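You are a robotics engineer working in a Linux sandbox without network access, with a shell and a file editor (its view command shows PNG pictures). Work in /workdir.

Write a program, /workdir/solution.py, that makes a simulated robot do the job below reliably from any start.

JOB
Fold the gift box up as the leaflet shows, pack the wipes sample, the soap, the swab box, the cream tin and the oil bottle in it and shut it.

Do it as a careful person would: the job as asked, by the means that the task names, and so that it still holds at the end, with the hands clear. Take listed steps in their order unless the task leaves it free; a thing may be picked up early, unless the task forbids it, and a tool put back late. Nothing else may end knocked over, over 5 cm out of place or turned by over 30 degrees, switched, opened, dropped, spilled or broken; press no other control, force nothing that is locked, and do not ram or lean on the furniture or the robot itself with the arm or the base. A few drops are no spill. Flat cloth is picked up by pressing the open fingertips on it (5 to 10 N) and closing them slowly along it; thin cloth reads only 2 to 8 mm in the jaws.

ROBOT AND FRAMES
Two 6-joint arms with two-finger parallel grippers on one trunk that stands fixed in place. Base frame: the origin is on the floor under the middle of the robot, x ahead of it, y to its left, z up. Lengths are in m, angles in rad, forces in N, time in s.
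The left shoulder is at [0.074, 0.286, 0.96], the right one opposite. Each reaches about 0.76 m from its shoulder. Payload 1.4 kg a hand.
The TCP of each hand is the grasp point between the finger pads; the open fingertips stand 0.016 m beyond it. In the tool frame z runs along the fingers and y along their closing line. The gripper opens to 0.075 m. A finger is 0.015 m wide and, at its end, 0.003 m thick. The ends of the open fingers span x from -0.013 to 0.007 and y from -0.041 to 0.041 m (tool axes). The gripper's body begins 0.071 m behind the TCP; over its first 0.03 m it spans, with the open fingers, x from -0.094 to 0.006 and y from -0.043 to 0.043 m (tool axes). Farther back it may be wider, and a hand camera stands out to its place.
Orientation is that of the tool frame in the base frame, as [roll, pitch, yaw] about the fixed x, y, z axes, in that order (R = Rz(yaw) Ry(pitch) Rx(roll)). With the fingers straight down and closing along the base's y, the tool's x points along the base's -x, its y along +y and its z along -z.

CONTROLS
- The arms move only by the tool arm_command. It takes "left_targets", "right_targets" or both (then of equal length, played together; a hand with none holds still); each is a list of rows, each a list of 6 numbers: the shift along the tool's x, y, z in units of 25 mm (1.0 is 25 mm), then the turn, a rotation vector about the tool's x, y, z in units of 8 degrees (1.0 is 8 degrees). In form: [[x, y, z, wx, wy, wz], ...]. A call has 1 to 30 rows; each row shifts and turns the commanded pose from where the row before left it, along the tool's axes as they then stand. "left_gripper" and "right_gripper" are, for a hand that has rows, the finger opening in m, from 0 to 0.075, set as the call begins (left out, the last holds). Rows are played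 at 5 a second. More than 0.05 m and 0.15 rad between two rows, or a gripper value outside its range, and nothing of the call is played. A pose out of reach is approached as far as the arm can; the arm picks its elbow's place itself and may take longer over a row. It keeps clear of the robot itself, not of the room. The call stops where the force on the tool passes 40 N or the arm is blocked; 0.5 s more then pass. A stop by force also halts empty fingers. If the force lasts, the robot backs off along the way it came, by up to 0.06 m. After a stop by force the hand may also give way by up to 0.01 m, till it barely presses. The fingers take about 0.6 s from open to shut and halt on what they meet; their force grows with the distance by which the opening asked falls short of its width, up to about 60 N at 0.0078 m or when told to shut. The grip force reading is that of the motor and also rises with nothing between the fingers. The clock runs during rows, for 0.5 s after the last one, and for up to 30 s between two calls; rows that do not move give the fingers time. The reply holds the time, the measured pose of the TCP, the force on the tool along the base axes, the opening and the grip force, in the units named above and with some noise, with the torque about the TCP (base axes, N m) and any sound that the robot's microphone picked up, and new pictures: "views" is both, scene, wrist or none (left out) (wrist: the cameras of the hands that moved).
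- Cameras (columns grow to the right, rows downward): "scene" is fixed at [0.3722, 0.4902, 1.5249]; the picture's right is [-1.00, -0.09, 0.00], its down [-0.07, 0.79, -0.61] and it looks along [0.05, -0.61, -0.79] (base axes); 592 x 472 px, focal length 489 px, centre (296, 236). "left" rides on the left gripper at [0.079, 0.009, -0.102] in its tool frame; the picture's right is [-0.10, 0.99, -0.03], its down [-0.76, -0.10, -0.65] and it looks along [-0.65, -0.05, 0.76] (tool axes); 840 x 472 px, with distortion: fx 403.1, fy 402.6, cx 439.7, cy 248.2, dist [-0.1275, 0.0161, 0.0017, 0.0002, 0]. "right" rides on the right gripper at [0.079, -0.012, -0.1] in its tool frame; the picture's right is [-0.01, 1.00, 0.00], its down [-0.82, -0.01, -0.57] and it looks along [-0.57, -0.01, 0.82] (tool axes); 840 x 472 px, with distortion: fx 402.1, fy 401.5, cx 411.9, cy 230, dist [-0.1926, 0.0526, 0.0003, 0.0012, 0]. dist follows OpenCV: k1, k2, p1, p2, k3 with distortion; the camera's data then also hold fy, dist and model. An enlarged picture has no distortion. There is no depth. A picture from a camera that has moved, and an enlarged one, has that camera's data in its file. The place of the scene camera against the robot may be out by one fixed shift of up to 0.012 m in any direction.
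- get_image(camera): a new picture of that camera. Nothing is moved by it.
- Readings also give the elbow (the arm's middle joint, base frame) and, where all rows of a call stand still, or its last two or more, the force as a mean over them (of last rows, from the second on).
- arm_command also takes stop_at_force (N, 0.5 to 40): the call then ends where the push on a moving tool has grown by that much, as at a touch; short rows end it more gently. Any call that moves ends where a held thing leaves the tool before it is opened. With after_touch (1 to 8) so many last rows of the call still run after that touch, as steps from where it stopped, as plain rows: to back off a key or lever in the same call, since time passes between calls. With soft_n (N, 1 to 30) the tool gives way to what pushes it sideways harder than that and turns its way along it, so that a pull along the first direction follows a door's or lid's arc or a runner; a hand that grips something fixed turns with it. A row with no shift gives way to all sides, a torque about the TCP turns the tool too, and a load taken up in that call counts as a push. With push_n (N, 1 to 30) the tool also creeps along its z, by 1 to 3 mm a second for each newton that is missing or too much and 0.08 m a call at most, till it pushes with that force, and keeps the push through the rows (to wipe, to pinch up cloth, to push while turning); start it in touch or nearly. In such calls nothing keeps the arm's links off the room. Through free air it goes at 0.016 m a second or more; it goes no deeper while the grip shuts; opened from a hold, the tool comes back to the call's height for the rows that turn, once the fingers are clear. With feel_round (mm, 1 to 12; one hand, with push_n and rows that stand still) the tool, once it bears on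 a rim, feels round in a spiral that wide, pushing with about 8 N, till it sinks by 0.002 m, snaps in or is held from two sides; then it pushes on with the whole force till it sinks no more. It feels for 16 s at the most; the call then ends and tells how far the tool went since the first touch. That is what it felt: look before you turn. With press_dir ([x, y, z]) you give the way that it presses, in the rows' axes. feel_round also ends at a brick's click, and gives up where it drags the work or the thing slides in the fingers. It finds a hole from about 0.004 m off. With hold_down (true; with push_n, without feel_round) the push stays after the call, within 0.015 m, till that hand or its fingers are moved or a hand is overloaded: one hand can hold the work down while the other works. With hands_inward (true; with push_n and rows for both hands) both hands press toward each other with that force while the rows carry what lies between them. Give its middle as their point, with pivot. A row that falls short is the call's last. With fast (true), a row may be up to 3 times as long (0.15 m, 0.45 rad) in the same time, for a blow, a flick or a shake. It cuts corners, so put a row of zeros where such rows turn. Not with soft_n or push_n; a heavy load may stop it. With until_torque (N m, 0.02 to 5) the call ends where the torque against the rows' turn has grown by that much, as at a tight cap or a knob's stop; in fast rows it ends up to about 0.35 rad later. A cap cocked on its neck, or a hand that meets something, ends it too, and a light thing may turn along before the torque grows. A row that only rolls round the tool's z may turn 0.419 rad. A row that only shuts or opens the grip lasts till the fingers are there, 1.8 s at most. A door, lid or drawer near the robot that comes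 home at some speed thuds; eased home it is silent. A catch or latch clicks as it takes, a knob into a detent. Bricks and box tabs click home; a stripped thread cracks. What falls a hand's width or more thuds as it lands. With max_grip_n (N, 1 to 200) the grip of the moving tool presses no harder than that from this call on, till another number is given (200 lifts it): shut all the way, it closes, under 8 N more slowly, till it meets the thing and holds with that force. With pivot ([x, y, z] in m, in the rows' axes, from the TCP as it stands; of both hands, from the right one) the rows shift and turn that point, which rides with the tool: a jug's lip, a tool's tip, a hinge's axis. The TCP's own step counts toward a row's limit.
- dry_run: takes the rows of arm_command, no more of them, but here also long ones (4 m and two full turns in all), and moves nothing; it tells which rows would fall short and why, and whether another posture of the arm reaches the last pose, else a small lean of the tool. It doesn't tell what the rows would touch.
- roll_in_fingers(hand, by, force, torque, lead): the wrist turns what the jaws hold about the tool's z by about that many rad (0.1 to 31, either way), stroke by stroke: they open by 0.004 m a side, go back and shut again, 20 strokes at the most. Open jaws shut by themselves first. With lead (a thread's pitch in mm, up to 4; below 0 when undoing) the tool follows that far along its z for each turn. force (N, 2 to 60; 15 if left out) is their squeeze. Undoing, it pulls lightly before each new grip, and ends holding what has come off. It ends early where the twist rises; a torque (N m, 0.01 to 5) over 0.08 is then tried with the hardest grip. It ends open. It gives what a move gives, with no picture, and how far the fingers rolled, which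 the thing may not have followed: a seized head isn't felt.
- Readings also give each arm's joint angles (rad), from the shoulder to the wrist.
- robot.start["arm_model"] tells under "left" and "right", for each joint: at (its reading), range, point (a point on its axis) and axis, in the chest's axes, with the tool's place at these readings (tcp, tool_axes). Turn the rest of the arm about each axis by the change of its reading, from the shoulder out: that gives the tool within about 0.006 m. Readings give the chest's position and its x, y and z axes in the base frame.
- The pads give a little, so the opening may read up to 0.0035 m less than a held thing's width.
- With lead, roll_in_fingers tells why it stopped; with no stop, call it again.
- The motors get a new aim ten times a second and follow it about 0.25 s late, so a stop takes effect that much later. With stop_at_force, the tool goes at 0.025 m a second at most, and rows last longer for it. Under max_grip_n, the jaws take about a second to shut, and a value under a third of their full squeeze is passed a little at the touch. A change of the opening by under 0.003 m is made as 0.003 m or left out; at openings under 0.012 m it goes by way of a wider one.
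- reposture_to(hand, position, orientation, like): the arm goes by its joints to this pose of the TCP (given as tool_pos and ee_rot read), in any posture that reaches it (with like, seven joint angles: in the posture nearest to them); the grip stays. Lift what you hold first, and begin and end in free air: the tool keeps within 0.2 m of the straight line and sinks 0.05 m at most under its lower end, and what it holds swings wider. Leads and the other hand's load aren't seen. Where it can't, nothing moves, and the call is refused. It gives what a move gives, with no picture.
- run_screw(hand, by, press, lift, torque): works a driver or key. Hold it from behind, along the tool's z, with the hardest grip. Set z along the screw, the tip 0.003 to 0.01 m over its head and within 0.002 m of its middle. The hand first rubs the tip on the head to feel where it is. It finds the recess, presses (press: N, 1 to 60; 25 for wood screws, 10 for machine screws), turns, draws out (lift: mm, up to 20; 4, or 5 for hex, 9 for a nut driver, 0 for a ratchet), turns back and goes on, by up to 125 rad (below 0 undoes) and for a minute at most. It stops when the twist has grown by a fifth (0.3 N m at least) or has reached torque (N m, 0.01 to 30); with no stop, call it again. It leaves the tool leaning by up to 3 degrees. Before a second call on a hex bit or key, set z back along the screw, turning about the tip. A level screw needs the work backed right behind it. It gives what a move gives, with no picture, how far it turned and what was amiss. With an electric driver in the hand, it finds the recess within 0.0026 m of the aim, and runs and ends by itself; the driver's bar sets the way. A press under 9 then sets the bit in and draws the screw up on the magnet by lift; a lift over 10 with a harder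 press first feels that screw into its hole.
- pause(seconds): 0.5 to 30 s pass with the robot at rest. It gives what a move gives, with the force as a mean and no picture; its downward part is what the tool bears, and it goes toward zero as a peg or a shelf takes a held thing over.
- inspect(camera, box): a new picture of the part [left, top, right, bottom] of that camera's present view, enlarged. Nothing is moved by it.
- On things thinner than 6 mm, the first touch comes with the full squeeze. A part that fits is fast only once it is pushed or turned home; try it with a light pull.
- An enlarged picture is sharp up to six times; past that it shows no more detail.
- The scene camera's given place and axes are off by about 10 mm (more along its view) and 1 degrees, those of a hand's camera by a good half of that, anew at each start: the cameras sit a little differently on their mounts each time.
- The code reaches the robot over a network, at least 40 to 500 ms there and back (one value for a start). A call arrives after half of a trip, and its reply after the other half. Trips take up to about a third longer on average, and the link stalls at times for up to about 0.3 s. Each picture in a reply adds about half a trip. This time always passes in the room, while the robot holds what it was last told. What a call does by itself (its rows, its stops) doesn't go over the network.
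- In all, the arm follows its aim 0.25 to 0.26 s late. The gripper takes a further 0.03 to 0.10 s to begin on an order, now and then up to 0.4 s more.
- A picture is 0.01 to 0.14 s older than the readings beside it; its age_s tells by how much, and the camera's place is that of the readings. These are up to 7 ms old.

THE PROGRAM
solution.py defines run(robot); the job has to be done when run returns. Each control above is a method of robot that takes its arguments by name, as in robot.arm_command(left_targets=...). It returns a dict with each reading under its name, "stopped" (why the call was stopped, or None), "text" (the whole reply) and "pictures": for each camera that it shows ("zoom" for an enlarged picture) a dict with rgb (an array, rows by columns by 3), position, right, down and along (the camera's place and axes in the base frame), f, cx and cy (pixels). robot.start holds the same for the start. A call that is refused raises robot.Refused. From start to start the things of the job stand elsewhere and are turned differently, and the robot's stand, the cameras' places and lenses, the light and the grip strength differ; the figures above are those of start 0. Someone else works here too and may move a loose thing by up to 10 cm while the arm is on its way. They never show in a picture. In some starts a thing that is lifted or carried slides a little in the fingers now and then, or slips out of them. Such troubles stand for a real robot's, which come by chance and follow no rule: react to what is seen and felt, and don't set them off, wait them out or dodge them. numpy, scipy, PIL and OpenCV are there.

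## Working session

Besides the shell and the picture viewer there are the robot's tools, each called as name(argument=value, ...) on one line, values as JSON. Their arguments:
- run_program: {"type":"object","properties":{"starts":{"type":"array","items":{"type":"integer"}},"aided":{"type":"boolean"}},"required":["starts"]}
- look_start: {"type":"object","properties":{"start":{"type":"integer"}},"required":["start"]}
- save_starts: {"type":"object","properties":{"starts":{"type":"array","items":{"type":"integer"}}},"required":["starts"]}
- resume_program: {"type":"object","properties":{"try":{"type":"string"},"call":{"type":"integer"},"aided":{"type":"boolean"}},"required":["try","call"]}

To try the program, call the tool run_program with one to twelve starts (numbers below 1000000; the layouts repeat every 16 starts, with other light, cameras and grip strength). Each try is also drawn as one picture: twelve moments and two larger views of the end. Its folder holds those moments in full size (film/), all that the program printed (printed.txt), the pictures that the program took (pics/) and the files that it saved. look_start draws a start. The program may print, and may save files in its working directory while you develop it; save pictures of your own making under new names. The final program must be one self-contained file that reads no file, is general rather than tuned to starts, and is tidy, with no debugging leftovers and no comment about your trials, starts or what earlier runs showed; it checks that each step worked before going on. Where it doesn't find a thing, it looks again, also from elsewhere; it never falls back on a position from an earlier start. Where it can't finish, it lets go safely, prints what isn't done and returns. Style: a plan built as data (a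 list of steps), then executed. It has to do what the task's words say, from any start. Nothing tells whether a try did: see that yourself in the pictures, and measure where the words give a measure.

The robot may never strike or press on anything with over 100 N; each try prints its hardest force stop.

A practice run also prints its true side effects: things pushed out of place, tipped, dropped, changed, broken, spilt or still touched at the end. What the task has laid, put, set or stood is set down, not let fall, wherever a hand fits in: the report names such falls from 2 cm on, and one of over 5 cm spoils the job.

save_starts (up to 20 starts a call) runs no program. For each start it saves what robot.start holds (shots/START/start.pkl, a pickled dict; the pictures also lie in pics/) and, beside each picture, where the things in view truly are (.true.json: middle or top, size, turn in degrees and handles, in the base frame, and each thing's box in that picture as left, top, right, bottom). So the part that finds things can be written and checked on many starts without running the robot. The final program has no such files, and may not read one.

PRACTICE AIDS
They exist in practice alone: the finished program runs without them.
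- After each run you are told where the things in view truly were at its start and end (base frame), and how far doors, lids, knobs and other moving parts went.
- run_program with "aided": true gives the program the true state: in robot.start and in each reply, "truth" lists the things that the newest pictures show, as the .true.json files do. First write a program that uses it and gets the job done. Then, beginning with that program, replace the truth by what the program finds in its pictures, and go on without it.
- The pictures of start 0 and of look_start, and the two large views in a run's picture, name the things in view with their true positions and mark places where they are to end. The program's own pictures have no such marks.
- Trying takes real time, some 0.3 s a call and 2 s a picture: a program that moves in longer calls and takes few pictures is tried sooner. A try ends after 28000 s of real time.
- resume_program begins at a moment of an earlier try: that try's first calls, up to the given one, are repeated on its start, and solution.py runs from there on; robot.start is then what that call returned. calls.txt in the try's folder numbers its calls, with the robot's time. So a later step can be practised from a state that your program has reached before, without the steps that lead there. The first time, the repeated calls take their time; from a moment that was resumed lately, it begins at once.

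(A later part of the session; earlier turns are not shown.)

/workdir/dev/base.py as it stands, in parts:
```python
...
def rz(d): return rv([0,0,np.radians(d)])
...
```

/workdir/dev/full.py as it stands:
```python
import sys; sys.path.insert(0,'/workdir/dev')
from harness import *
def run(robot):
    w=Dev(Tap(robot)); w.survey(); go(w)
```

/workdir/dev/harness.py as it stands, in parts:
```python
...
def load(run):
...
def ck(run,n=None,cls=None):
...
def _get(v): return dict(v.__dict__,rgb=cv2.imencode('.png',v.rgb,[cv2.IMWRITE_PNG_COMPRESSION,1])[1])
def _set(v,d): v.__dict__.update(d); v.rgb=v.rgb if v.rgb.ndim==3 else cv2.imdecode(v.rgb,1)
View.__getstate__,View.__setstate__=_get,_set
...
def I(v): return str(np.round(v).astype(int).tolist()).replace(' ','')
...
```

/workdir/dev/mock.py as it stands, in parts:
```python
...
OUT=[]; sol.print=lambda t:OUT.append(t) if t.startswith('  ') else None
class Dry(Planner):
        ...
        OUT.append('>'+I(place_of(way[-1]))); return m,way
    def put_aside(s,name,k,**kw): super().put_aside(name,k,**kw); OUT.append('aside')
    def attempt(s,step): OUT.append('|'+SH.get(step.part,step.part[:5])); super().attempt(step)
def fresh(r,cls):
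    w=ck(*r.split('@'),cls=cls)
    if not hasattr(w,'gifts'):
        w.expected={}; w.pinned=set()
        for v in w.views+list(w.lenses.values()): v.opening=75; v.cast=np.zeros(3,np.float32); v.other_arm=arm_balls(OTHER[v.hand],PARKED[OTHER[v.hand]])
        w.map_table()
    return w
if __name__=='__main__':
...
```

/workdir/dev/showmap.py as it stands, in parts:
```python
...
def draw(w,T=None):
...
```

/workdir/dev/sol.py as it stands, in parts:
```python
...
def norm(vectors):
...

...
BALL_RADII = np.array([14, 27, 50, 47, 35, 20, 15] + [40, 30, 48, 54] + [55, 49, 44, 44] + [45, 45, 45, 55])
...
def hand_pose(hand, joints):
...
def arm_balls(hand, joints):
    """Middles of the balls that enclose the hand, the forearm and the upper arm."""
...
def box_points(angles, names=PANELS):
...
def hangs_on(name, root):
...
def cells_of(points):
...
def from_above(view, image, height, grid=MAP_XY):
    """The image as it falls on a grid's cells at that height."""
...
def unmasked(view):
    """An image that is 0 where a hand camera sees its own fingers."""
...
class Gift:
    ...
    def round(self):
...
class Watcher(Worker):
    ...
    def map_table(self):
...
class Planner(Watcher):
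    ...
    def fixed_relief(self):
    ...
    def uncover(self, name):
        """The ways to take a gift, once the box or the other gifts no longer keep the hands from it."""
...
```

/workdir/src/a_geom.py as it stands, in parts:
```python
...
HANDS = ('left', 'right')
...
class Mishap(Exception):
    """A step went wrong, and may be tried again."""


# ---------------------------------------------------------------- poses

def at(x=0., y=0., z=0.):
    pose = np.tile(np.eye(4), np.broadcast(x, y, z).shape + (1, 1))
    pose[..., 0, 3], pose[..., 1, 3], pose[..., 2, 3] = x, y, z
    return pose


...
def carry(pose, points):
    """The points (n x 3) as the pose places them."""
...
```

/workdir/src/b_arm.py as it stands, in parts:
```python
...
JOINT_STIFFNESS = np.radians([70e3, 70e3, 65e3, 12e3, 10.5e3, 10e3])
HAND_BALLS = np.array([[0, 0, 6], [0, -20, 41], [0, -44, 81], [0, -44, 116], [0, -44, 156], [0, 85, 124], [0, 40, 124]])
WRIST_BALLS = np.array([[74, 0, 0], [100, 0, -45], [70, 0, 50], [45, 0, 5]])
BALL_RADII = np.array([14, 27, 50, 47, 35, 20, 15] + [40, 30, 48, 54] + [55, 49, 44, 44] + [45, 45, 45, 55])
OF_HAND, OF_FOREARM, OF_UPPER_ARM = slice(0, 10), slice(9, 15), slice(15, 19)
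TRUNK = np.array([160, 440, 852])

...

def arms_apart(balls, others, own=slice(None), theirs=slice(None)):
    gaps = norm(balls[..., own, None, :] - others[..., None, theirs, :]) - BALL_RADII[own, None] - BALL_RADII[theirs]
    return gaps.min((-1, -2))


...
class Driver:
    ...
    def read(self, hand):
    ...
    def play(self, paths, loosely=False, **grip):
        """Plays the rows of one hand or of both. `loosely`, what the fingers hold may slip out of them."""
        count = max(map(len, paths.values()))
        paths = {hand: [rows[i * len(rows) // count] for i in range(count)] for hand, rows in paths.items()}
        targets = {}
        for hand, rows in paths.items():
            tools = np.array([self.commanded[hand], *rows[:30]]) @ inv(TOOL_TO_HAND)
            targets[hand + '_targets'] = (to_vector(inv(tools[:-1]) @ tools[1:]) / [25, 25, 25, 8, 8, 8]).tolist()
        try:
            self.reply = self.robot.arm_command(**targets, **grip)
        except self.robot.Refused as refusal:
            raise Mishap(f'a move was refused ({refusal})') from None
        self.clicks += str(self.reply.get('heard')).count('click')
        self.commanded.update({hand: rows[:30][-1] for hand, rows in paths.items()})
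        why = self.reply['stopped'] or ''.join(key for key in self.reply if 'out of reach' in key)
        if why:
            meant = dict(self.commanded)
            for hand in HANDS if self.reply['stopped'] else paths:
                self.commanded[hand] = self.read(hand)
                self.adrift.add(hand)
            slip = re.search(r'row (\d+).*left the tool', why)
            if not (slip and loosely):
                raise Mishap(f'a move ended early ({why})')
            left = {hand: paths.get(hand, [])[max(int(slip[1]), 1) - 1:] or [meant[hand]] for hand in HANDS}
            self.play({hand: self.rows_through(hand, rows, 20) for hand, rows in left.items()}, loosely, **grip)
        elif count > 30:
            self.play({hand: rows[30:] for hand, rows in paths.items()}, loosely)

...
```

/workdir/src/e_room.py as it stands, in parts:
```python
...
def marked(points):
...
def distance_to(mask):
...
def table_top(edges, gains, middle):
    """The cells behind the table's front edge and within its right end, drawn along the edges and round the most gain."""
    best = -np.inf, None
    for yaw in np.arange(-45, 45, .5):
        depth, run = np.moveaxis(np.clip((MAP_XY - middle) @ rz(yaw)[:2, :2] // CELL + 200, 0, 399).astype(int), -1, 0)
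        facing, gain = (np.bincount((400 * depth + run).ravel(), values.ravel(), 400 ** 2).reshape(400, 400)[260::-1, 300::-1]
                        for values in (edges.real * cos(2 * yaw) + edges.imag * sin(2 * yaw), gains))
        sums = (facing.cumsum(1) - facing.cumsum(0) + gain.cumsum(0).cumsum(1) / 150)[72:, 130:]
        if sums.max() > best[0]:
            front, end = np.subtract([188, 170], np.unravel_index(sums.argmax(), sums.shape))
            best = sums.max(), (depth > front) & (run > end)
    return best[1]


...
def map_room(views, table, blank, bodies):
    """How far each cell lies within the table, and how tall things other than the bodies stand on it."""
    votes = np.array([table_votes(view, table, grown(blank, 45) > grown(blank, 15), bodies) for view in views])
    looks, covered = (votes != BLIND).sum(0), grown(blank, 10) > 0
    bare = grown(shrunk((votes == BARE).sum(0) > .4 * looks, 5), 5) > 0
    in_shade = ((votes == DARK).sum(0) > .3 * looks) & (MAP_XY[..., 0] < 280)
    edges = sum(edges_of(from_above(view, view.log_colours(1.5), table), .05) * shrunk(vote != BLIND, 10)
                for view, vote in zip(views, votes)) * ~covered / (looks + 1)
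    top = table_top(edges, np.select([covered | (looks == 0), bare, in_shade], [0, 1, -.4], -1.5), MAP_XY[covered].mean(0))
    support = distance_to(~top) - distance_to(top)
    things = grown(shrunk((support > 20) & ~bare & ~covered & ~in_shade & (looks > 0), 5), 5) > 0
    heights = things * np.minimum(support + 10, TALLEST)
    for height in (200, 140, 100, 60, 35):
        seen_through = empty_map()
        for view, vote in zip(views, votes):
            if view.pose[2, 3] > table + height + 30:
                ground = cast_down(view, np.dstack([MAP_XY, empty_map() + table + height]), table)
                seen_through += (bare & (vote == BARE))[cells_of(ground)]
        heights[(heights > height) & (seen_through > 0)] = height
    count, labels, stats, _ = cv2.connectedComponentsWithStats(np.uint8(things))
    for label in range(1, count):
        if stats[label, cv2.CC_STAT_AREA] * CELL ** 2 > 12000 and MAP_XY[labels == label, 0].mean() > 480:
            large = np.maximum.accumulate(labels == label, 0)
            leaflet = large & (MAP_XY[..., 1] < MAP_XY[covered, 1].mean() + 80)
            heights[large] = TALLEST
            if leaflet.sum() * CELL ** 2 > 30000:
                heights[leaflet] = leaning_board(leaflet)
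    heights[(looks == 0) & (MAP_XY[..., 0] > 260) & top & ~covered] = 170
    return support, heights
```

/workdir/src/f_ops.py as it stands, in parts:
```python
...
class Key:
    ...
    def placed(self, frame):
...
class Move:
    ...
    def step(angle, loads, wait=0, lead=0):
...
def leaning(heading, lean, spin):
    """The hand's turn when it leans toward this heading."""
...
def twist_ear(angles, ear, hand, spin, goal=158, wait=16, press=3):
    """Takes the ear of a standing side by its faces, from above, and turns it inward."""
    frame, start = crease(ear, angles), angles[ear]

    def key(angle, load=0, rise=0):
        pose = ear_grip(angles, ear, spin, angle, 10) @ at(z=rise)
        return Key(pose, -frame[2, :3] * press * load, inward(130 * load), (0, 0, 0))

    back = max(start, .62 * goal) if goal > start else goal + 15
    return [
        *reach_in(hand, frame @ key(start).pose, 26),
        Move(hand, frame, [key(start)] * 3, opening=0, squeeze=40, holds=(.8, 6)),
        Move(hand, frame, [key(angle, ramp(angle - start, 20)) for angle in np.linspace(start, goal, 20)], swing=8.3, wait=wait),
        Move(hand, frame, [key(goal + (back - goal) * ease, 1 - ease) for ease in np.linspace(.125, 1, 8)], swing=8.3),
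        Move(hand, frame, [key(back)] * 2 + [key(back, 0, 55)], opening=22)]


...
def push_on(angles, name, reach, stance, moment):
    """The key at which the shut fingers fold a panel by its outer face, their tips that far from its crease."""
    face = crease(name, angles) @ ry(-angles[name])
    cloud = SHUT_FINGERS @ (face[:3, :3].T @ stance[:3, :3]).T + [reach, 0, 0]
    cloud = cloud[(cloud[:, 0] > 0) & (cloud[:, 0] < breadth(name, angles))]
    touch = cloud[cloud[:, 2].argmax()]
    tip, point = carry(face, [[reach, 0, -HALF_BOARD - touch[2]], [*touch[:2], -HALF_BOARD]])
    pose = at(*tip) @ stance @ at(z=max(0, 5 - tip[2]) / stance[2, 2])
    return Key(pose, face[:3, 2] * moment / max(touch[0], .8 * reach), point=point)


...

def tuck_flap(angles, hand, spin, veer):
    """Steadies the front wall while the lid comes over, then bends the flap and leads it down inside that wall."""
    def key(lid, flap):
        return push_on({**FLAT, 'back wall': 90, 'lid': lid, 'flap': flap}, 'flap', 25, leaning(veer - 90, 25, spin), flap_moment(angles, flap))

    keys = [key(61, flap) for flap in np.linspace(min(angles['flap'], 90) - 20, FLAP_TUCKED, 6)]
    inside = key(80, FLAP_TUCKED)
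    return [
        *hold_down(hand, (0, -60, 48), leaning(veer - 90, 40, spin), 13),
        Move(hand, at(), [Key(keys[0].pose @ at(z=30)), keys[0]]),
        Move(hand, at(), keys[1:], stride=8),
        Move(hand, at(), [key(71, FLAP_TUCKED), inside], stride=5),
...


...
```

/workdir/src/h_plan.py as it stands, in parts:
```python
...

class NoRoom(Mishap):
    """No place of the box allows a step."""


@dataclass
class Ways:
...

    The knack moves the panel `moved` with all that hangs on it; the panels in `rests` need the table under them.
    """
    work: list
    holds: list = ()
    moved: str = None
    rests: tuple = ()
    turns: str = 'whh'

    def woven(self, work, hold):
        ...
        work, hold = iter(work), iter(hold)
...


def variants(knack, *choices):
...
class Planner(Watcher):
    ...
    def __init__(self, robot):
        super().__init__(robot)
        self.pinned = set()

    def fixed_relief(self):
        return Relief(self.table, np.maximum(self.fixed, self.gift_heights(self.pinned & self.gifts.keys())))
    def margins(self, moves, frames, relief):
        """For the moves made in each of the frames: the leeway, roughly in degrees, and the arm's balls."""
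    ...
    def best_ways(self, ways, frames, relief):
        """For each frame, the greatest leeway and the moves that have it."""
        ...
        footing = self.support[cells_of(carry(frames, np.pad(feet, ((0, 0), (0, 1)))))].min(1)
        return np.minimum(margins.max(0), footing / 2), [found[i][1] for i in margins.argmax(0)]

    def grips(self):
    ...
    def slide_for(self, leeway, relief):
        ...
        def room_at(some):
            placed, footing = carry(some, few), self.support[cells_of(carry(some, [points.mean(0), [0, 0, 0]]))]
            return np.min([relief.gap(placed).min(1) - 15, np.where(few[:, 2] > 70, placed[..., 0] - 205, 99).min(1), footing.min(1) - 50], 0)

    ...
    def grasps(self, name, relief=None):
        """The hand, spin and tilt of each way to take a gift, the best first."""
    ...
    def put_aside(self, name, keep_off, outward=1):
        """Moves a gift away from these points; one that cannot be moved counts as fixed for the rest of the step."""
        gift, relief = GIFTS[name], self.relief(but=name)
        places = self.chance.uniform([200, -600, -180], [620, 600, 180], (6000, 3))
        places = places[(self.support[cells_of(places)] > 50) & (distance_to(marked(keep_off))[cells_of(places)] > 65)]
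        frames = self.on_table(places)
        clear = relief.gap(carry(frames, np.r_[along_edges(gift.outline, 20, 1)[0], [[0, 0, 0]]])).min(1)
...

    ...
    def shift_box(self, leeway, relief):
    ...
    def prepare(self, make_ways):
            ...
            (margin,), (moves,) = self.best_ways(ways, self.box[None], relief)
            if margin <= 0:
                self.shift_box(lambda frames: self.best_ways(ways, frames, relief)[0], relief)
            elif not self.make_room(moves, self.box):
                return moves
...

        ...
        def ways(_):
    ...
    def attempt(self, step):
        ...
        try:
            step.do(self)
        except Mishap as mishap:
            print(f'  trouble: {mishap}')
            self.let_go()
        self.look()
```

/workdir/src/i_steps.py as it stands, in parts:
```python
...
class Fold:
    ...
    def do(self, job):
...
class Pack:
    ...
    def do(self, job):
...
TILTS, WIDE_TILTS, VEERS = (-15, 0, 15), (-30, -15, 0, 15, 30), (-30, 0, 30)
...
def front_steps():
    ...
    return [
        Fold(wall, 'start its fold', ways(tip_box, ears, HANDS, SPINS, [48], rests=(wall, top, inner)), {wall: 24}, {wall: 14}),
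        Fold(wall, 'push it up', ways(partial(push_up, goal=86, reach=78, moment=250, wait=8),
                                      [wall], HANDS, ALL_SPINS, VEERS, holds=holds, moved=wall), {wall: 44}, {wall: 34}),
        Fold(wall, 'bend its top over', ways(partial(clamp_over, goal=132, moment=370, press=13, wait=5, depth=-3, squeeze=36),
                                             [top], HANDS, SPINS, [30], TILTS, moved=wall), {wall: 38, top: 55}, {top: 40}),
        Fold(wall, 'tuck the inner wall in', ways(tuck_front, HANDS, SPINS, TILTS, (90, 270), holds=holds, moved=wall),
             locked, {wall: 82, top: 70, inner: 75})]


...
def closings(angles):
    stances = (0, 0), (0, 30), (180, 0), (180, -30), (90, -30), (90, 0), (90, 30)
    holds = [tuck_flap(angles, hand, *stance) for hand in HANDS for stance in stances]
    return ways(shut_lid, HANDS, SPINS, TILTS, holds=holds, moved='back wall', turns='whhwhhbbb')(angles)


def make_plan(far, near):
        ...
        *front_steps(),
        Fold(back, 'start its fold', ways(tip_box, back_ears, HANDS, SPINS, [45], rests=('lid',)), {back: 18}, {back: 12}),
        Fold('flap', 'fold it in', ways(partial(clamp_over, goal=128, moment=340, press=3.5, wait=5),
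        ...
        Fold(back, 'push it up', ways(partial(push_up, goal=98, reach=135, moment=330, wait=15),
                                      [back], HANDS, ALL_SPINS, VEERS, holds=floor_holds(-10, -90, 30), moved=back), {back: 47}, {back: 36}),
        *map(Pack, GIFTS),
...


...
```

```bash
cd /workdir && cat > /tmp/ed.py <<'E'
def ed(f,*pairs):
    p='/workdir/'+f; s=open(p).read()
    for a,b in zip(pairs[::2],pairs[1::2]):
        assert s.count(a)==1,(f,a,s.count(a))
        s=s.replace(a,b)
    open(p,'w').write(s)
E
cp /tmp/ed.py dev/ed.py; python - <<'E'
import sys; sys.path.insert(0,'dev')
from ed import ed
ed('src/a_geom.py','''    """A step went wrong, and may be tried again."""
''','''    """A step went wrong, and may be tried again."""


class OutOfReach(Mishap):
    """An arm could not follow its path."""


class NoRoom(Mishap):
    """No place of the box allows a step."""
''')
ed('src/b_arm.py','TRUNK = np.array([160, 440, 852])','TRUNK = np.array([172, 440, 852])',
"raise Mishap(f'a move ended early ({why})')","raise (Mishap if self.reply['stopped'] else OutOfReach)(f'a move ended early ({why})')")
ed('src/h_plan.py','''class NoRoom(Mishap):
    """No place of the box allows a step."""


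''','',
'''    The knack moves the panel `moved` with all that hangs on it; the panels in `rests` need the table under them.
''','''    The knack moves the panel `moved` with all that hangs on it. The panels in `rests` need the table under them;
    the others that hang on `lifts` need room above.
''',
'''    rests: tuple = ()
''','''    rests: tuple = ()
    lifts: str = None
''',
'''        return np.minimum(margins.max(0), footing / 2), [found[i][1] for i in margins.argmax(0)]
''','''        lifted = [name for name in PANELS if hangs_on(name, ways.lifts) and not any(hangs_on(name, rest) for rest in ways.rests)]
        headroom = carry(frames, box_points(self.angles, lifted))[..., 0].min(1) - 190 if lifted else footing
        return np.min([margins.max(0), footing / 2, headroom / 2], 0), [found[i][1] for i in margins.argmax(0)]
''',
'np.where(few[:, 2] > 70, placed[..., 0] - 205, 99)','np.where(placed[..., 2] > 792, placed[..., 0] - 195, 99)',
'''        self.pinned = set()

''','''        self.pinned, self.least_leeway = set(), 0

''',
'''            if margin <= 0:
                self.shift_box(lambda frames: self.best_ways(ways, frames, relief)[0], relief)
''','''            if margin <= self.least_leeway:
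                self.shift_box(lambda frames: self.best_ways(ways, frames, relief)[0] - self.least_leeway, relief)
''',
'''        try:
            step.do(self)
        except Mishap as mishap:
            print(f'  trouble: {mishap}')
''','''        try:
            step.do(self)
            self.least_leeway = 0
        except Mishap as mishap:
            print(f'  trouble: {mishap}')
            self.least_leeway = 4 * isinstance(mishap, OutOfReach)
''',
'''        places = places[(self.support[cells_of(places)] > 50) & (distance_to(marked(keep_off))[cells_of(places)] > 65)]
''','''        places = places[((self.support > 50) & (distance_to(marked(keep_off) | (self.fixed > 0)) > 65))[cells_of(places)]]
''')
ed('src/e_room.py','''    heights[(looks == 0)''','''    heights = np.maximum(heights, 95 * (top & (MAP_XY[..., 1] > MAP_XY[covered, 1].max() + 105)))
    heights[(looks == 0)''')
ed('src/f_ops.py','max(0, 5 - tip[2])','max(0, 9 - tip[2])',
'swing=8.3, wait=wait),','swing=8.3, wait=wait, loosely=True),',
'np.linspace(.125, 1, 8)], swing=8.3),','np.linspace(.125, 1, 8)], swing=8.3, loosely=True),',
'def tuck_flap(angles, hand, spin, veer):','def tuck_flap(angles, hand, veer):',
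"leaning(veer - 90, 25, spin)","leaning(veer - 90, 25, 90)",
"(0, -60, 48), leaning(veer - 90, 40, spin), 13)","(0, -52, 52), leaning(veer - 90, 50, 90), 13)")
ed('src/i_steps.py','[48], rests=(wall, top, inner))',"[48], rests=(wall, top, inner), lifts='floor')",
'holds=holds, moved=wall), {wall: 44}','holds=holds, moved=wall, lifts=wall), {wall: 44}',
'depth=-3, squeeze=36','depth=3, squeeze=36',
'[30], TILTS, moved=wall)','[30], TILTS, moved=wall, lifts=wall)',
'(90, 270), holds=holds, moved=wall)','(90, 270), holds=holds, moved=wall, lifts=wall)',
'''    stances = (0, 0), (0, 30), (180, 0), (180, -30), (90, -30), (90, 0), (90, 30)
    holds = [tuck_flap(angles, hand, *stance) for hand in HANDS for stance in stances]
''','''    holds = variants(partial(tuck_flap, angles), HANDS, WIDE_TILTS)
''',
"moved='back wall', turns=","moved='back wall', lifts='floor', turns=",
"[45], rests=('lid',))","[45], rests=('lid',), lifts='floor')",
"30), moved=back), {back: 47}","30), moved=back, lifts=back), {back: 47}")
E
dev/build; cp dev/full.py solution.py; ls runs/067*/ck* runs/032*/ck*; (python dev/mock.py 071_start4 071_start9 071_start13 071_start14 > /tmp/m1 2>&1 &  python dev/mock.py 071_start10 071_start1 071_start7 071_start2 > /tmp/m2 2>&1; wait); cat /tmp/m1 /tmp/m2
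```

```text
runs/032_start0/ck56.pkl
runs/032_start11/ck56.pkl
runs/032_start4/ck56.pkl
runs/032_start9/ck63.pkl
runs/067_start0/ck63.pkl
runs/067_start1/ck63.pkl
runs/067_start2/ck63.pkl
runs/067_start3/ck64.pkl
runs/067_start4/ck66.pkl
runs/067_start5/ck61.pkl
runs/067_start6/ck62.pkl
Traceback (most recent call last):
  File "/workdir/dev/mock.py", line 37, in <module>
    try: OUT.append(str(execute(w,plan_of(w))))
                        ~~~~~~~^^^^^^^^^^^^^^
  File "/workdir/dev/sol.py", line 1994, in execute
    job.attempt(step)
    ~~~~~~~~~~~^^^^^^
  File "/workdir/dev/mock.py", line 26, in attempt
    def attempt(s,step): OUT.append('|'+SH.get(step.part,step.part[:5])); super().attempt(step)
                                                                          ~~~~~~~~~~~~~~~^^^^^^
  File "/workdir/dev/sol.py", line 1862, in attempt
    step.do(self)
    ~~~~~~~^^^^^^
  File "/workdir/dev/sol.py", line 1886, in do
    job.work_on_box(job.prepare(self.ways), self.leaves)
                    ~~~~~~~~~~~^^^^^^^^^^^
  File "/workdir/dev/sol.py", line 1803, in prepare
    if margin <= self.least_leeway:
                 ^^^^^^^^^^^^^^^^^
AttributeError: 'Dry' object has no attribute 'least_leeway'
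Traceback (most recent call last):
  File "/workdir/dev/mock.py", line 37, in <module>
    try: OUT.append(str(execute(w,plan_of(w))))
                        ~~~~~~~^^^^^^^^^^^^^^
  File "/workdir/dev/sol.py", line 1994, in execute
    job.attempt(step)
    ~~~~~~~~~~~^^^^^^
  File "/workdir/dev/mock.py", line 26, in attempt
    def attempt(s,step): OUT.append('|'+SH.get(step.part,step.part[:5])); super().attempt(step)
                                                                          ~~~~~~~~~~~~~~~^^^^^^
  File "/workdir/dev/sol.py", line 1862, in attempt
    step.do(self)
    ~~~~~~~^^^^^^
  File "/workdir/dev/sol.py", line 1886, in do
    job.work_on_box(job.prepare(self.ways), self.leaves)
                    ~~~~~~~~~~~^^^^^^^^^^^
  File "/workdir/dev/sol.py", line 1803, in prepare
    if margin <= self.least_leeway:
                 ^^^^^^^^^^^^^^^^^
AttributeError: 'Dry' object has no attribute 'least_leeway'
```

```bash
cd /workdir && sed -i 's/(0, -52, 52)/(0, -49, 52)/' src/f_ops.py && python - <<'E'
import sys; sys.path.insert(0,'dev')
from ed import ed
ed('dev/mock.py','''        w.map_table()
    return w''','''    w.map_table(); w.least_leeway=0
    return w''')
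E
dev/build; (python dev/mock.py 071_start4 071_start9 071_start13 071_start14 > /tmp/m1 2>&1 &  python dev/mock.py 071_start10 071_start1 071_start7 071_start2 > /tmp/m2 2>&1; wait); cat /tmp/m1 /tmp/m2
```

```text
071_start4[334,263,75]|rs|rs>[378,285,77]|rs|ls|ls>[329,281,86]|ls|left |right|rbe>[347,281,67]|rfe>[365,294,-1]|lbe>[409,293,-4]|lfe|fw|fwaside|fw|fw>[358,178,23]|bw|flap|lw>[326,186,-42]|lw|rw>[295,170,-58]aside|rw|bw>[353,318,-172]|wipes|soap|swab |cream|oil b|lid>[354,154,175][] 72s 337
071_start9[230,372,117]|lsaside|ls>[240,350,121]aside|lsaside|rs>[302,348,95]aside|rs>[335,232,45]asideasideasideaside>[363,223,46]|rs>[347,242,76]aside>[327,301,76]|right|left |lbe>[319,364,121]aside>[283,403,130]|lfe>[343,227,42]aside>[339,239,52]|rbe>[302,278,60]|rfe>[297,273,10]aside>[310,297,23]aside|fw>[430,173,34]asideaside>[335,72,-16]asideasideaside at[316,316,27] free 230 start grips [0 0 0 0 1 0 0 0 0 0 0 0 1 1 0 0 0 0 0 0 0 0 0 0 1 1 1 0 1 1 1 0 1 0 1 0 0 0 0 0 0 0 0 0 0 0 0 0] reach 157[216,216,17][396,436,147] good 0  trouble: there is no room for it 100s 355
071_start13[277,198,73]|rs|rs|rs|ls>[329,202,70]|ls|ls|left |right|rbe>[327,212,56]aside|rfe>[346,201,26]|lbe>[407,192,81]|lfe>[363,175,72]|fw>[350,134,-30]|fw>[361,133,-10]aside|fw|fw>[379,137,10]|bw>[363,130,18]|flap|lw>[360,106,-30]|lw|rw>[325,92,-58]|rw|bw>[287,250,-137]aside|wipes>[316,77,-94]|soap>[297,128,-96]|swab |cream|oil b>[232,205,-56]>[267,196,-59]|lid>[327,138,0]>[342,133,5][] 137s 395
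071_start14[405,201,15]|rs>[325,201,15]|rs|rs|ls>[368,201,62]|lsaside|ls|left |right|rbe>[365,193,48]|rfe>[332,203,24]|lbe>[403,207,-3]|lfe|fw>[438,221,-9]|fw|fw|fw>[397,135,12]|bw|flap|lw>[378,157,-20]|lw|rw>[295,153,-52]|rw|bw>[305,109,-25]|wipes>[332,117,-21]|soap|swab |cream|oil b|lid[] 60s 395
071_start10[400,74,-46]|rs>[320,134,-46]|rs|rs|ls>[394,131,-66]|ls>[326,167,-91]|ls|left |right|rbe>[341,151,-100]|rfe|lbe>[332,105,-65]|lfe>[442,91,-24]|fw>[469,98,-18]|fw|fw>[479,80,-30]|fw>[447,59,-10]|bw|flap|lw|lw|rw>[375,55,-67]|rw>[359,28,-54]|bw>[368,-7,-28]|wipes>[378,-20,16]|soap|swab |cream|oil b|lid[] 88s 311
071_start1[444,169,-23]|rs>[344,189,-23]|rsaside|rs>[318,158,-22]|ls>[412,133,-49]|ls>[337,197,-89]|ls|left |right|rbe>[323,206,-105]|rfe>[341,207,-76]|lbe>[351,179,-49]|lfe>[440,186,-34]|fw>[456,184,-18]|fw|fw|fw>[390,128,-5]|bw|flap|lw>[401,133,-16]|lw|rw>[336,93,-50]|rw|bw>[383,246,-177]aside|wipes>[415,101,116]|soap>[396,86,109]|swab |cream>[415,114,141]|oil b>[398,55,114]aside|lid>[427,32,143][] 121s 355
071_start7[443,221,-96]|ls|ls>[401,223,-98]|ls|rs|rs>[390,239,-96]|rs|right|left |lbe>[412,219,-35]|lfe>[437,214,-37]|rbe>[353,227,-45]|rfeaside|fw>[394,225,-43]|fw|fw|fw>[361,143,11]|bw|flap|rw>[324,124,-52]|rw|lw|lw|bw>[341,303,-168]asideaside|wipes>[400,132,101]|soap  trouble: the soap cannot be got at 79s 355
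071_start2[370,258,-22]|rsaside|rs|rs>[359,307,-18]|ls>[320,243,-99]|ls|ls|left |right|rbe>[291,214,-99]aside|rfe>[314,202,-83]aside|lbe>[358,214,-30]|lfe>[430,220,0]|fw|fw|fw|fw>[366,161,19]|bw|flap|lw>[372,166,-31]|lw|rw>[354,122,-58]|rw|bw>[354,122,-23]|wipes|soap|swab |cream|oil b|lid>[366,125,-5][] 82s 355
```

```bash
cd /workdir && python - <<'E'
import sys; sys.path.insert(0,'dev')
from showmap import *
w=ck('071_start9',cls=Planner); w.map_table()
ims=[from_above(v,np.where(unmasked(v)[...,None]>0,v.rgb,np.nan).astype(np.float32),w.table) for v in w.views]
top=np.nan_to_num(np.nanmedian(ims,0)).astype(np.uint8)[...,::-1]
top=cv2.resize(top,None,fx=2,fy=2)[::-1,::-1][20:360,:540]
sc=w.scene0.rgb[60:400,:540,::-1]
cv2.imwrite('/tmp/map.png',np.hstack([draw(w,w.truth0),top,sc]))
E
```

```text
<stdin>:5: RuntimeWarning: All-NaN slice encountered
```

View /tmp/map.png

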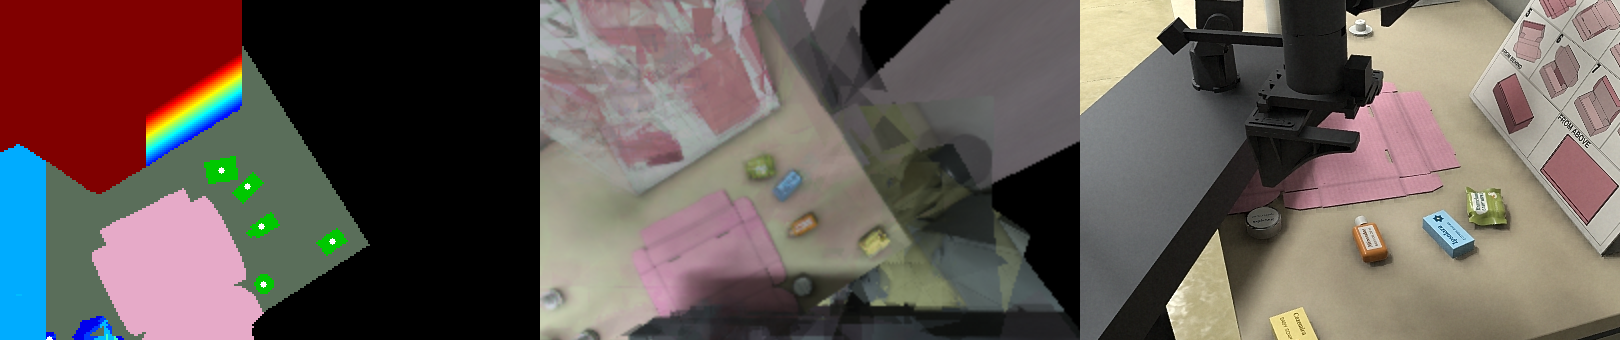

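```bash
cd /workdir && python - <<'E'
import sys; sys.path.insert(0,'dev')
from ed import ed
ed('src/e_room.py','''"""The cells behind the table's front edge and within its right end, drawn along the edges and round the most gain."""
    best = -np.inf, None''','''"""The table's cells and its yaw; its front and its right end are drawn along the edges and round the most gain."""
    best = -np.inf,''',
'''(depth > front) & (run > end)
    return best[1]''','''(depth > front) & (run > end), yaw
    return best[1:]''',
'''    top = table_top(''','''    top, yaw = table_top(''',
'''    support = distance_to(~top) - distance_to(top)
''','''    support, leftward = distance_to(~top) - distance_to(top), MAP_XY @ rz(yaw)[:2, 1]
''',
'''leaflet = large & (MAP_XY[..., 1] < MAP_XY[covered, 1].mean() + 80)''','''leaflet = large & (leftward < leftward[top].min() + 540)''',
'''(MAP_XY[..., 1] > MAP_XY[covered, 1].max() + 105)''','''(leftward > leftward[covered].max() + 105)''')
E
dev/build;  python dev/showmap.py 071_start1 071_start10 071_start9 071_start13 071_start14 071_start7 067_start3 067_start5 067_start6 >/dev/null & python dev/mock.py 071_start9; wait
```

```text
071_start9[230,372,117]|lsaside|lsasideaside|lsaside|rs>[313,297,81]asideasideaside>[294,416,113]|rs>[247,378,112]|rs|right>[284,381,108]|left |lbe>[241,423,139]aside>[235,442,140]|lfe>[234,404,164]aside>[244,433,163]|rbe>[297,326,75]aside>[374,285,-156]asideasideaside at[238,444,161] free 142 start grips [0 1 0 1 0 1 0 0 0 0 0 0 0 1 0 0 0 0 0 0 0 0 0 0 1 0 0 1 0 0 0 0 0 0 0 0 0 0 0 0 0 0 0 0 0 0 0 0] reach 15[238,404,161][278,464,201] good 15[258,264,31][318,344,81]  trouble: there is no room for it 77s 321
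```

View /tmp/map.png

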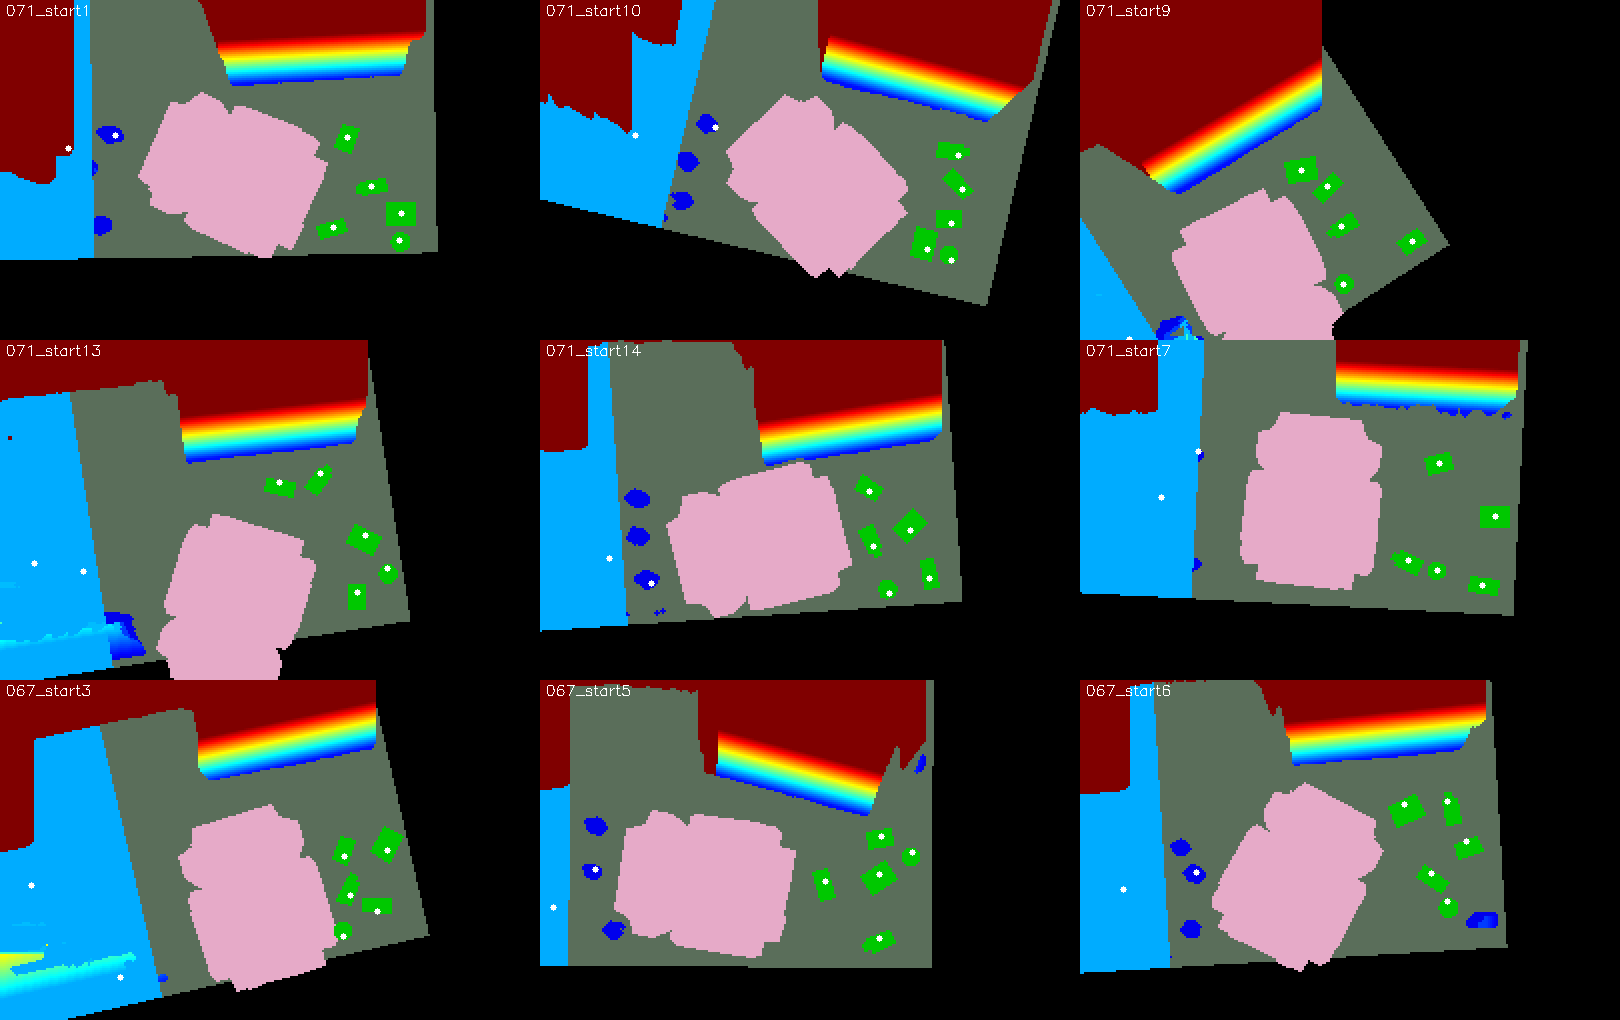

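```bash
cd /workdir && python - <<'E'
import sys; sys.path.insert(0,'dev')
from ed import ed
ed('src/h_plan.py','''        places = places[((self.support > 50) & (distance_to(marked(keep_off) | (self.fixed > 0)) > 65))[cells_of(places)]]
''','''        places = places[((self.support > 45) & (distance_to(marked(keep_off)) > 60) & (distance_to(self.fixed > 0) > 50))[cells_of(places)]]
''','(6000, 3))','(12000, 3))')
ed('dev/mock.py',"super().put_aside(name,k,**kw); OUT.append('aside')","a=s.gifts[name]; super().put_aside(name,k,**kw); OUT.append(' '+name[:3]+(f'PIN{len(s.grasps(name))}'+I(a) if name in s.pinned else I(s.gifts[name][:2])))",
"    w.map_table(); w.least_leeway=0","""    f=f'/tmp/map_{r}.pkl'
    if os.path.exists(f) and os.path.getmtime(f)>os.path.getmtime('/workdir/src/e_room.py'): w.support,w.fixed,w.gifts=pickle.load(open(f,'rb'))
    elif '@' not in r: w.map_table(); pickle.dump((w.support,w.fixed,w.gifts),open(f,'wb'))
    w.least_leeway=0""")
E
dev/build; python dev/mock.py 071_start9 & python dev/mock.py 071_start7; wait
```

```text
071_start9[230,372,117]|ls crePIN0[188,138,0]|ls crePIN0[188,138,0]|ls crePIN0[188,138,0]|rs>[280,402,110] crePIN0[188,138,0]>[285,412,113]|rs>[245,374,109]|rs|right>[277,373,107]|left  crePIN0[188,138,0]|lbe>[226,445,143] crePIN0[188,138,0]>[229,443,158]|lfe>[232,428,168] crePIN0[188,138,0]>[249,429,-140] oil[257,78] wip[548,175] swa[476,142]|rbe>[311,318,66] crePIN0[188,138,0]>[357,312,-152] oil[242,43] swa[364,-21] wipPIN4[548,175,-83] at[257,417,-141] free 304 start grips [1 1 1 1 1 1 0 0 0 0 0 0 0 0 0 0 0 0 0 0 0 0 0 0 0 0 1 0 1 0 1 1 0 0 1 1 0 0 0 0 0 0 0 0 0 0 0 0] reach 52[217,297,-171][317,437,-91] good 31[277,57,-321][397,337,29]  trouble: there is no room for it 57s 321
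071_start7[443,221,-96]|ls|ls>[401,223,-98]|ls|rs|rs>[410,239,-106]|rs|right|left |lbe>[372,299,-145]|lfe|rbe>[378,289,-157]|rfe>[411,309,-174]|fw>[475,297,-149] oil[408,-65]|fw>[459,190,-52]|fw|fw>[378,134,-5]|bw|flap|rw>[330,90,-49]|rw|lw|lw|bw>[347,252,-142]|wipes>[354,94,-70] oil[265,-95]|soap  trouble: the soap cannot be got at 81s 311
```

```bash
cd /workdir && python - <<'E'
import sys; sys.path.insert(0,'dev')
from harness import *
from scipy.optimize import minimize
D=pickle.load(open('runs/073_start3/body.pkl','rb'))
q=np.array([d[0] for d in D]); bad=np.array(['meet' in d[1] for d in D]); B=arm_balls('left',q)[:,:10]
def gaps(X,Z,R):
    b=np.stack([B[...,0],np.abs(B[...,1]),B[...,2]],-1)-[X,440,Z]
    return norm(np.maximum(b,0))+np.minimum(b.max(-1),0)-R
for Z0 in (850,880,900):
  f=lambda p:np.logaddexp(0,gaps(p[0],p[1],p[2:]).min(1)*np.where(bad,1,-1)/2).clip(0,6).sum()+.002*((p[2:]-BALL_RADII[:10])**2).sum()
  p=minimize(f,np.r_[165,Z0,BALL_RADII[:10]],method='Powell').x; G=gaps(p[0],p[1],p[2:]); g=G.min(1)
  print(I(p),((g<0)!=bad).sum(),[(round(g[i]),int(G[i].argmin())) for i in np.nonzero(((g<0)!=bad)&(abs(g)>5))[0]])
H=hand_pose('left',q); k=(abs(g)<12)
for lo in range(-50,600,100): kk=k&(H[:,1,3]>lo)&(H[:,1,3]<lo+100); print(lo,kk.sum(),bad[kk].sum(),(g[kk]<0).sum())
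E
```

```text
[174,855,4,35,60,43,35,9,9,37,16,47] 61 [(7, 2), (-15, 2), (-8, 2), (-10, 2), (-11, 2), (8, 1), (-7, 1), (5, 2), (6, 1), (-5, 2), (6, 1), (-16, 2), (17, 5), (10, 0), (9, 2), (7, 2), (9, 2), (11, 1), (-7, 2)]
[174,854,1,36,60,43,35,10,10,37,17,48] 60 [(7, 2), (-15, 2), (-8, 2), (-10, 2), (-11, 2), (8, 1), (5, 1), (-7, 1), (5, 2), (5, 1), (-5, 2), (6, 1), (-5, 2), (-16, 2), (17, 5), (11, 1), (9, 2), (7, 2), (8, 2), (11, 1), (-8, 2), (-5, 1)]
[173,854,2,36,60,44,35,10,10,38,17,48] 60 [(8, 2), (-14, 2), (-8, 2), (-9, 2), (-10, 2), (8, 1), (5, 1), (-7, 1), (6, 2), (6, 1), (6, 1), (-15, 2), (16, 5), (12, 1), (10, 2), (7, 2), (8, 2), (5, 2), (11, 1), (-7, 2)]
-50 39 20 17
50 42 20 25
150 44 23 22
250 19 11 7
350 43 18 19
450 23 6 8
550 4 1 0
```

```bash
cd /workdir && python - <<'E'
import sys; sys.path.insert(0,'dev')
from harness import *
from scipy.optimize import minimize
D=pickle.load(open('runs/073_start3/body.pkl','rb'))
q=np.array([d[0] for d in D]); bad=np.array(['meet' in d[1] for d in D]); H=hand_pose('left',q); W=arm_balls('left',q)[:,7:10]
def gaps(p):
    b=p[2:-3].reshape(-1,4); B=np.concatenate([carry(H,np.r_[b[:,:3],b[:,:3]*[-1,1,1]]),W],1); R=np.r_[b[:,3],b[:,3],p[-3:]]
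    b=np.stack([B[...,0],np.abs(B[...,1]),B[...,2]],-1)-[p[0],440,p[1]]
    return norm(np.maximum(b,0))+np.minimum(b.max(-1),0)-R
for a in (0,15,30):
  p0=np.r_[160,852,np.ravel([[a,0,6,14],[a,-20,41,27],[a/2,-44,81,50],[0,-44,116,47],[0,85,124,20]]),40,30,48]
  f=lambda p:np.logaddexp(0,gaps(p).min(1)*np.where(bad,1,-1)/2).clip(0,6).sum()+.002*((p-p0)**2).sum()
  p=minimize(f,p0,method='BFGS').x; G=gaps(p); g=G.min(1)
  print(I(p[:2]),I(p[2:-3].reshape(-1,4)),I(p[-3:]),((g<0)!=bad).sum(),[(round(g[i]),int(G[i].argmin())) for i in np.nonzero(((g<0)!=bad)&(abs(g)>4))[0]])
E
```

```text
[167,860] [[38,-10,29,16],[6,-21,35,31],[7,-44,87,58],[0,-49,115,50],[15,89,133,4]] [39,18,48] 39 [(-8, 7), (10, 7), (-5, 7), (5, 7), (-7, 2), (5, 7), (5, 5), (-8, 2), (17, 9), (6, 0), (7, 7), (6, 2), (11, 7), (-5, 7), (4, 7)]
[156,852] [[36,-4,8,15],[46,-6,60,24],[22,-61,80,52],[0,-44,116,47],[5,88,131,22]] [40,25,48] 26 [(-10, 7), (5, 9), (-5, 6), (9, 9), (5, 0), (5, 7)]
[155,852] [[39,-3,7,13],[47,-6,60,24],[22,-62,80,52],[0,-44,116,47],[-6,88,132,23]] [40,26,48] 24 [(-10, 7), (5, 4), (-4, 2), (-5, 6), (8, 4), (5, 0), (5, 7)]
```

```bash
cd /workdir && python - <<'E'
import sys; sys.path.insert(0,'dev')
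from ed import ed
ed('src/b_arm.py','''HAND_BALLS = np.array([[0, 0, 6], [0, -20, 41], [0, -44, 81], [0, -44, 116], [0, -44, 156], [0, 85, 124], [0, 40, 124]])''',
'''HAND_BALLS = np.array([[-36, -3, 7], [36, -3, 7], [-44, -6, 60], [44, -6, 60], [-22, -61, 80], [22, -61, 80],
                       [0, 0, 6], [0, -20, 41], [0, -44, 81], [0, -44, 116], [0, -44, 156], [0, 87, 127], [0, 40, 124]])''',
'np.array([14, 27, 50, 47, 35, 20, 15] +','np.array([14, 14, 24, 24, 52, 52] + [14, 27, 50, 47, 35, 21, 15] +',
'OF_HAND, OF_FOREARM, OF_UPPER_ARM = slice(0, 10), slice(9, 15), slice(15, 19)','OF_HAND, OF_FOREARM, OF_UPPER_ARM, BUT_FINGERS = slice(0, 16), slice(15, 21), slice(21, 25), slice(6, 25)',
'[172, 440, 852]','[156, 440, 852]',
'own=slice(None), theirs=slice(None)','own=BUT_FINGERS, theirs=BUT_FINGERS')
ed('dev/harness.py',"def _set(v,d): v.__dict__.update(d);","def _set(v,d): v.__dict__.update(d); v.other_arm=np.r_[[v.other_arm[2]]*6,v.other_arm] if d.get('other_arm') is not None and len(v.other_arm)==19 else d.get('other_arm');")
ed('dev/mock.py',"    def attempt(s,step)","""    def uncover(s,name):
        try: return super().uncover(name)
        except Mishap: OUT.append(f' gift{I(s.gifts[name])} box{I(s.place)} {len(s.grasps(name,s.fixed_relief()))} pin{s.pinned}'); raise
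    def attempt(s,step)""")
E
dev/build; python dev/mock.py 071_start9 067_start3 & python dev/mock.py 071_start7 069_start8; wait
```

```text
071_start9[230,372,117]|ls cre[229,97]|ls|ls|rs>[285,299,74] oil[349,599] wip[507,264] swa[538,143]|rs>[344,257,62] wip[253,599]|rs|right|left |lbe>[277,356,122] cre[240,74]|lfe>[238,273,123] cre[259,49]|rbe>[298,300,74]|rfe>[254,268,2]|fw>[338,256,-134] swaPIN6[538,143,88]>[257,232,114]>[346,96,-165] cre[229,520] soa[318,508]|fw|fw|fw|bw>[344,129,-153]|flap|rw|rw|lw>[283,94,-152]|lw>[294,113,-139]|bw|wipes|soap|swab |cream>[316,108,-134]|oil b|lid>[356,104,-151][] 94s 277
071_start7[443,221,-96]|ls|ls>[401,223,-98]|ls|rs|rs>[410,239,-106]|rs|right|left |lbe>[372,299,-145]|lfe|rbe>[378,289,-157]|rfe>[411,309,-174]|fw>[455,257,-159] oil[275,-31]|fw>[419,170,-142] soaPIN0[586,-99,-75]|fw>[400,175,-146] soaPIN0[586,-99,-75]|fw soaPIN0[586,-99,-75]|bw>[379,165,-143]|flap>[367,140,-149] oil[295,441]|rw cre[482,449]|rw|lw>[363,142,-130]|lw>[338,139,-135]|bw>[346,251,-142]|wipes>[343,87,-75]|soap gift[586,-99,-75] box[336,90,-74] 0 pinset()  trouble: the soap cannot be got at 109s 312
069_start8[495,189,108]|ls>[415,-51,108] cre[610,-241] oil[617,427] soaPIN4[515,-231,-135] swaPIN0[563,-118,-75] at[498,187,106] free 2167 start grips [1 0 0 1 1 0 0 1 1 0 0 1 0 0 0 0 0 0 0 0 0 0 0 0] reach 69[418,67,106][538,287,106] good 174[378,67,-74][538,307,276]  trouble: there is no room for it 7s 355
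067_start3[303,141,-73]|rs cre[270,-115]|rs|rs|ls>[346,113,-77]|ls>[311,157,-96]|ls|left |right|rbe|rfe>[360,152,-82]|lbe>[351,130,-58]|lfe>[418,160,1] soa[520,-96]|fw|fw|fw>[398,153,-7]|fw>[369,144,3]|bw|flap>[388,112,6]|lw>[434,71,-7]|lw|rw>[439,89,55]|rw oilPIN0[375,-76,-21]|bw>[501,34,33] oil[395,-168]|wipes soa[288,-210]|soap|swab |cream>[452,35,52]|oil b|lid>[451,25,39][] 108s 330
```

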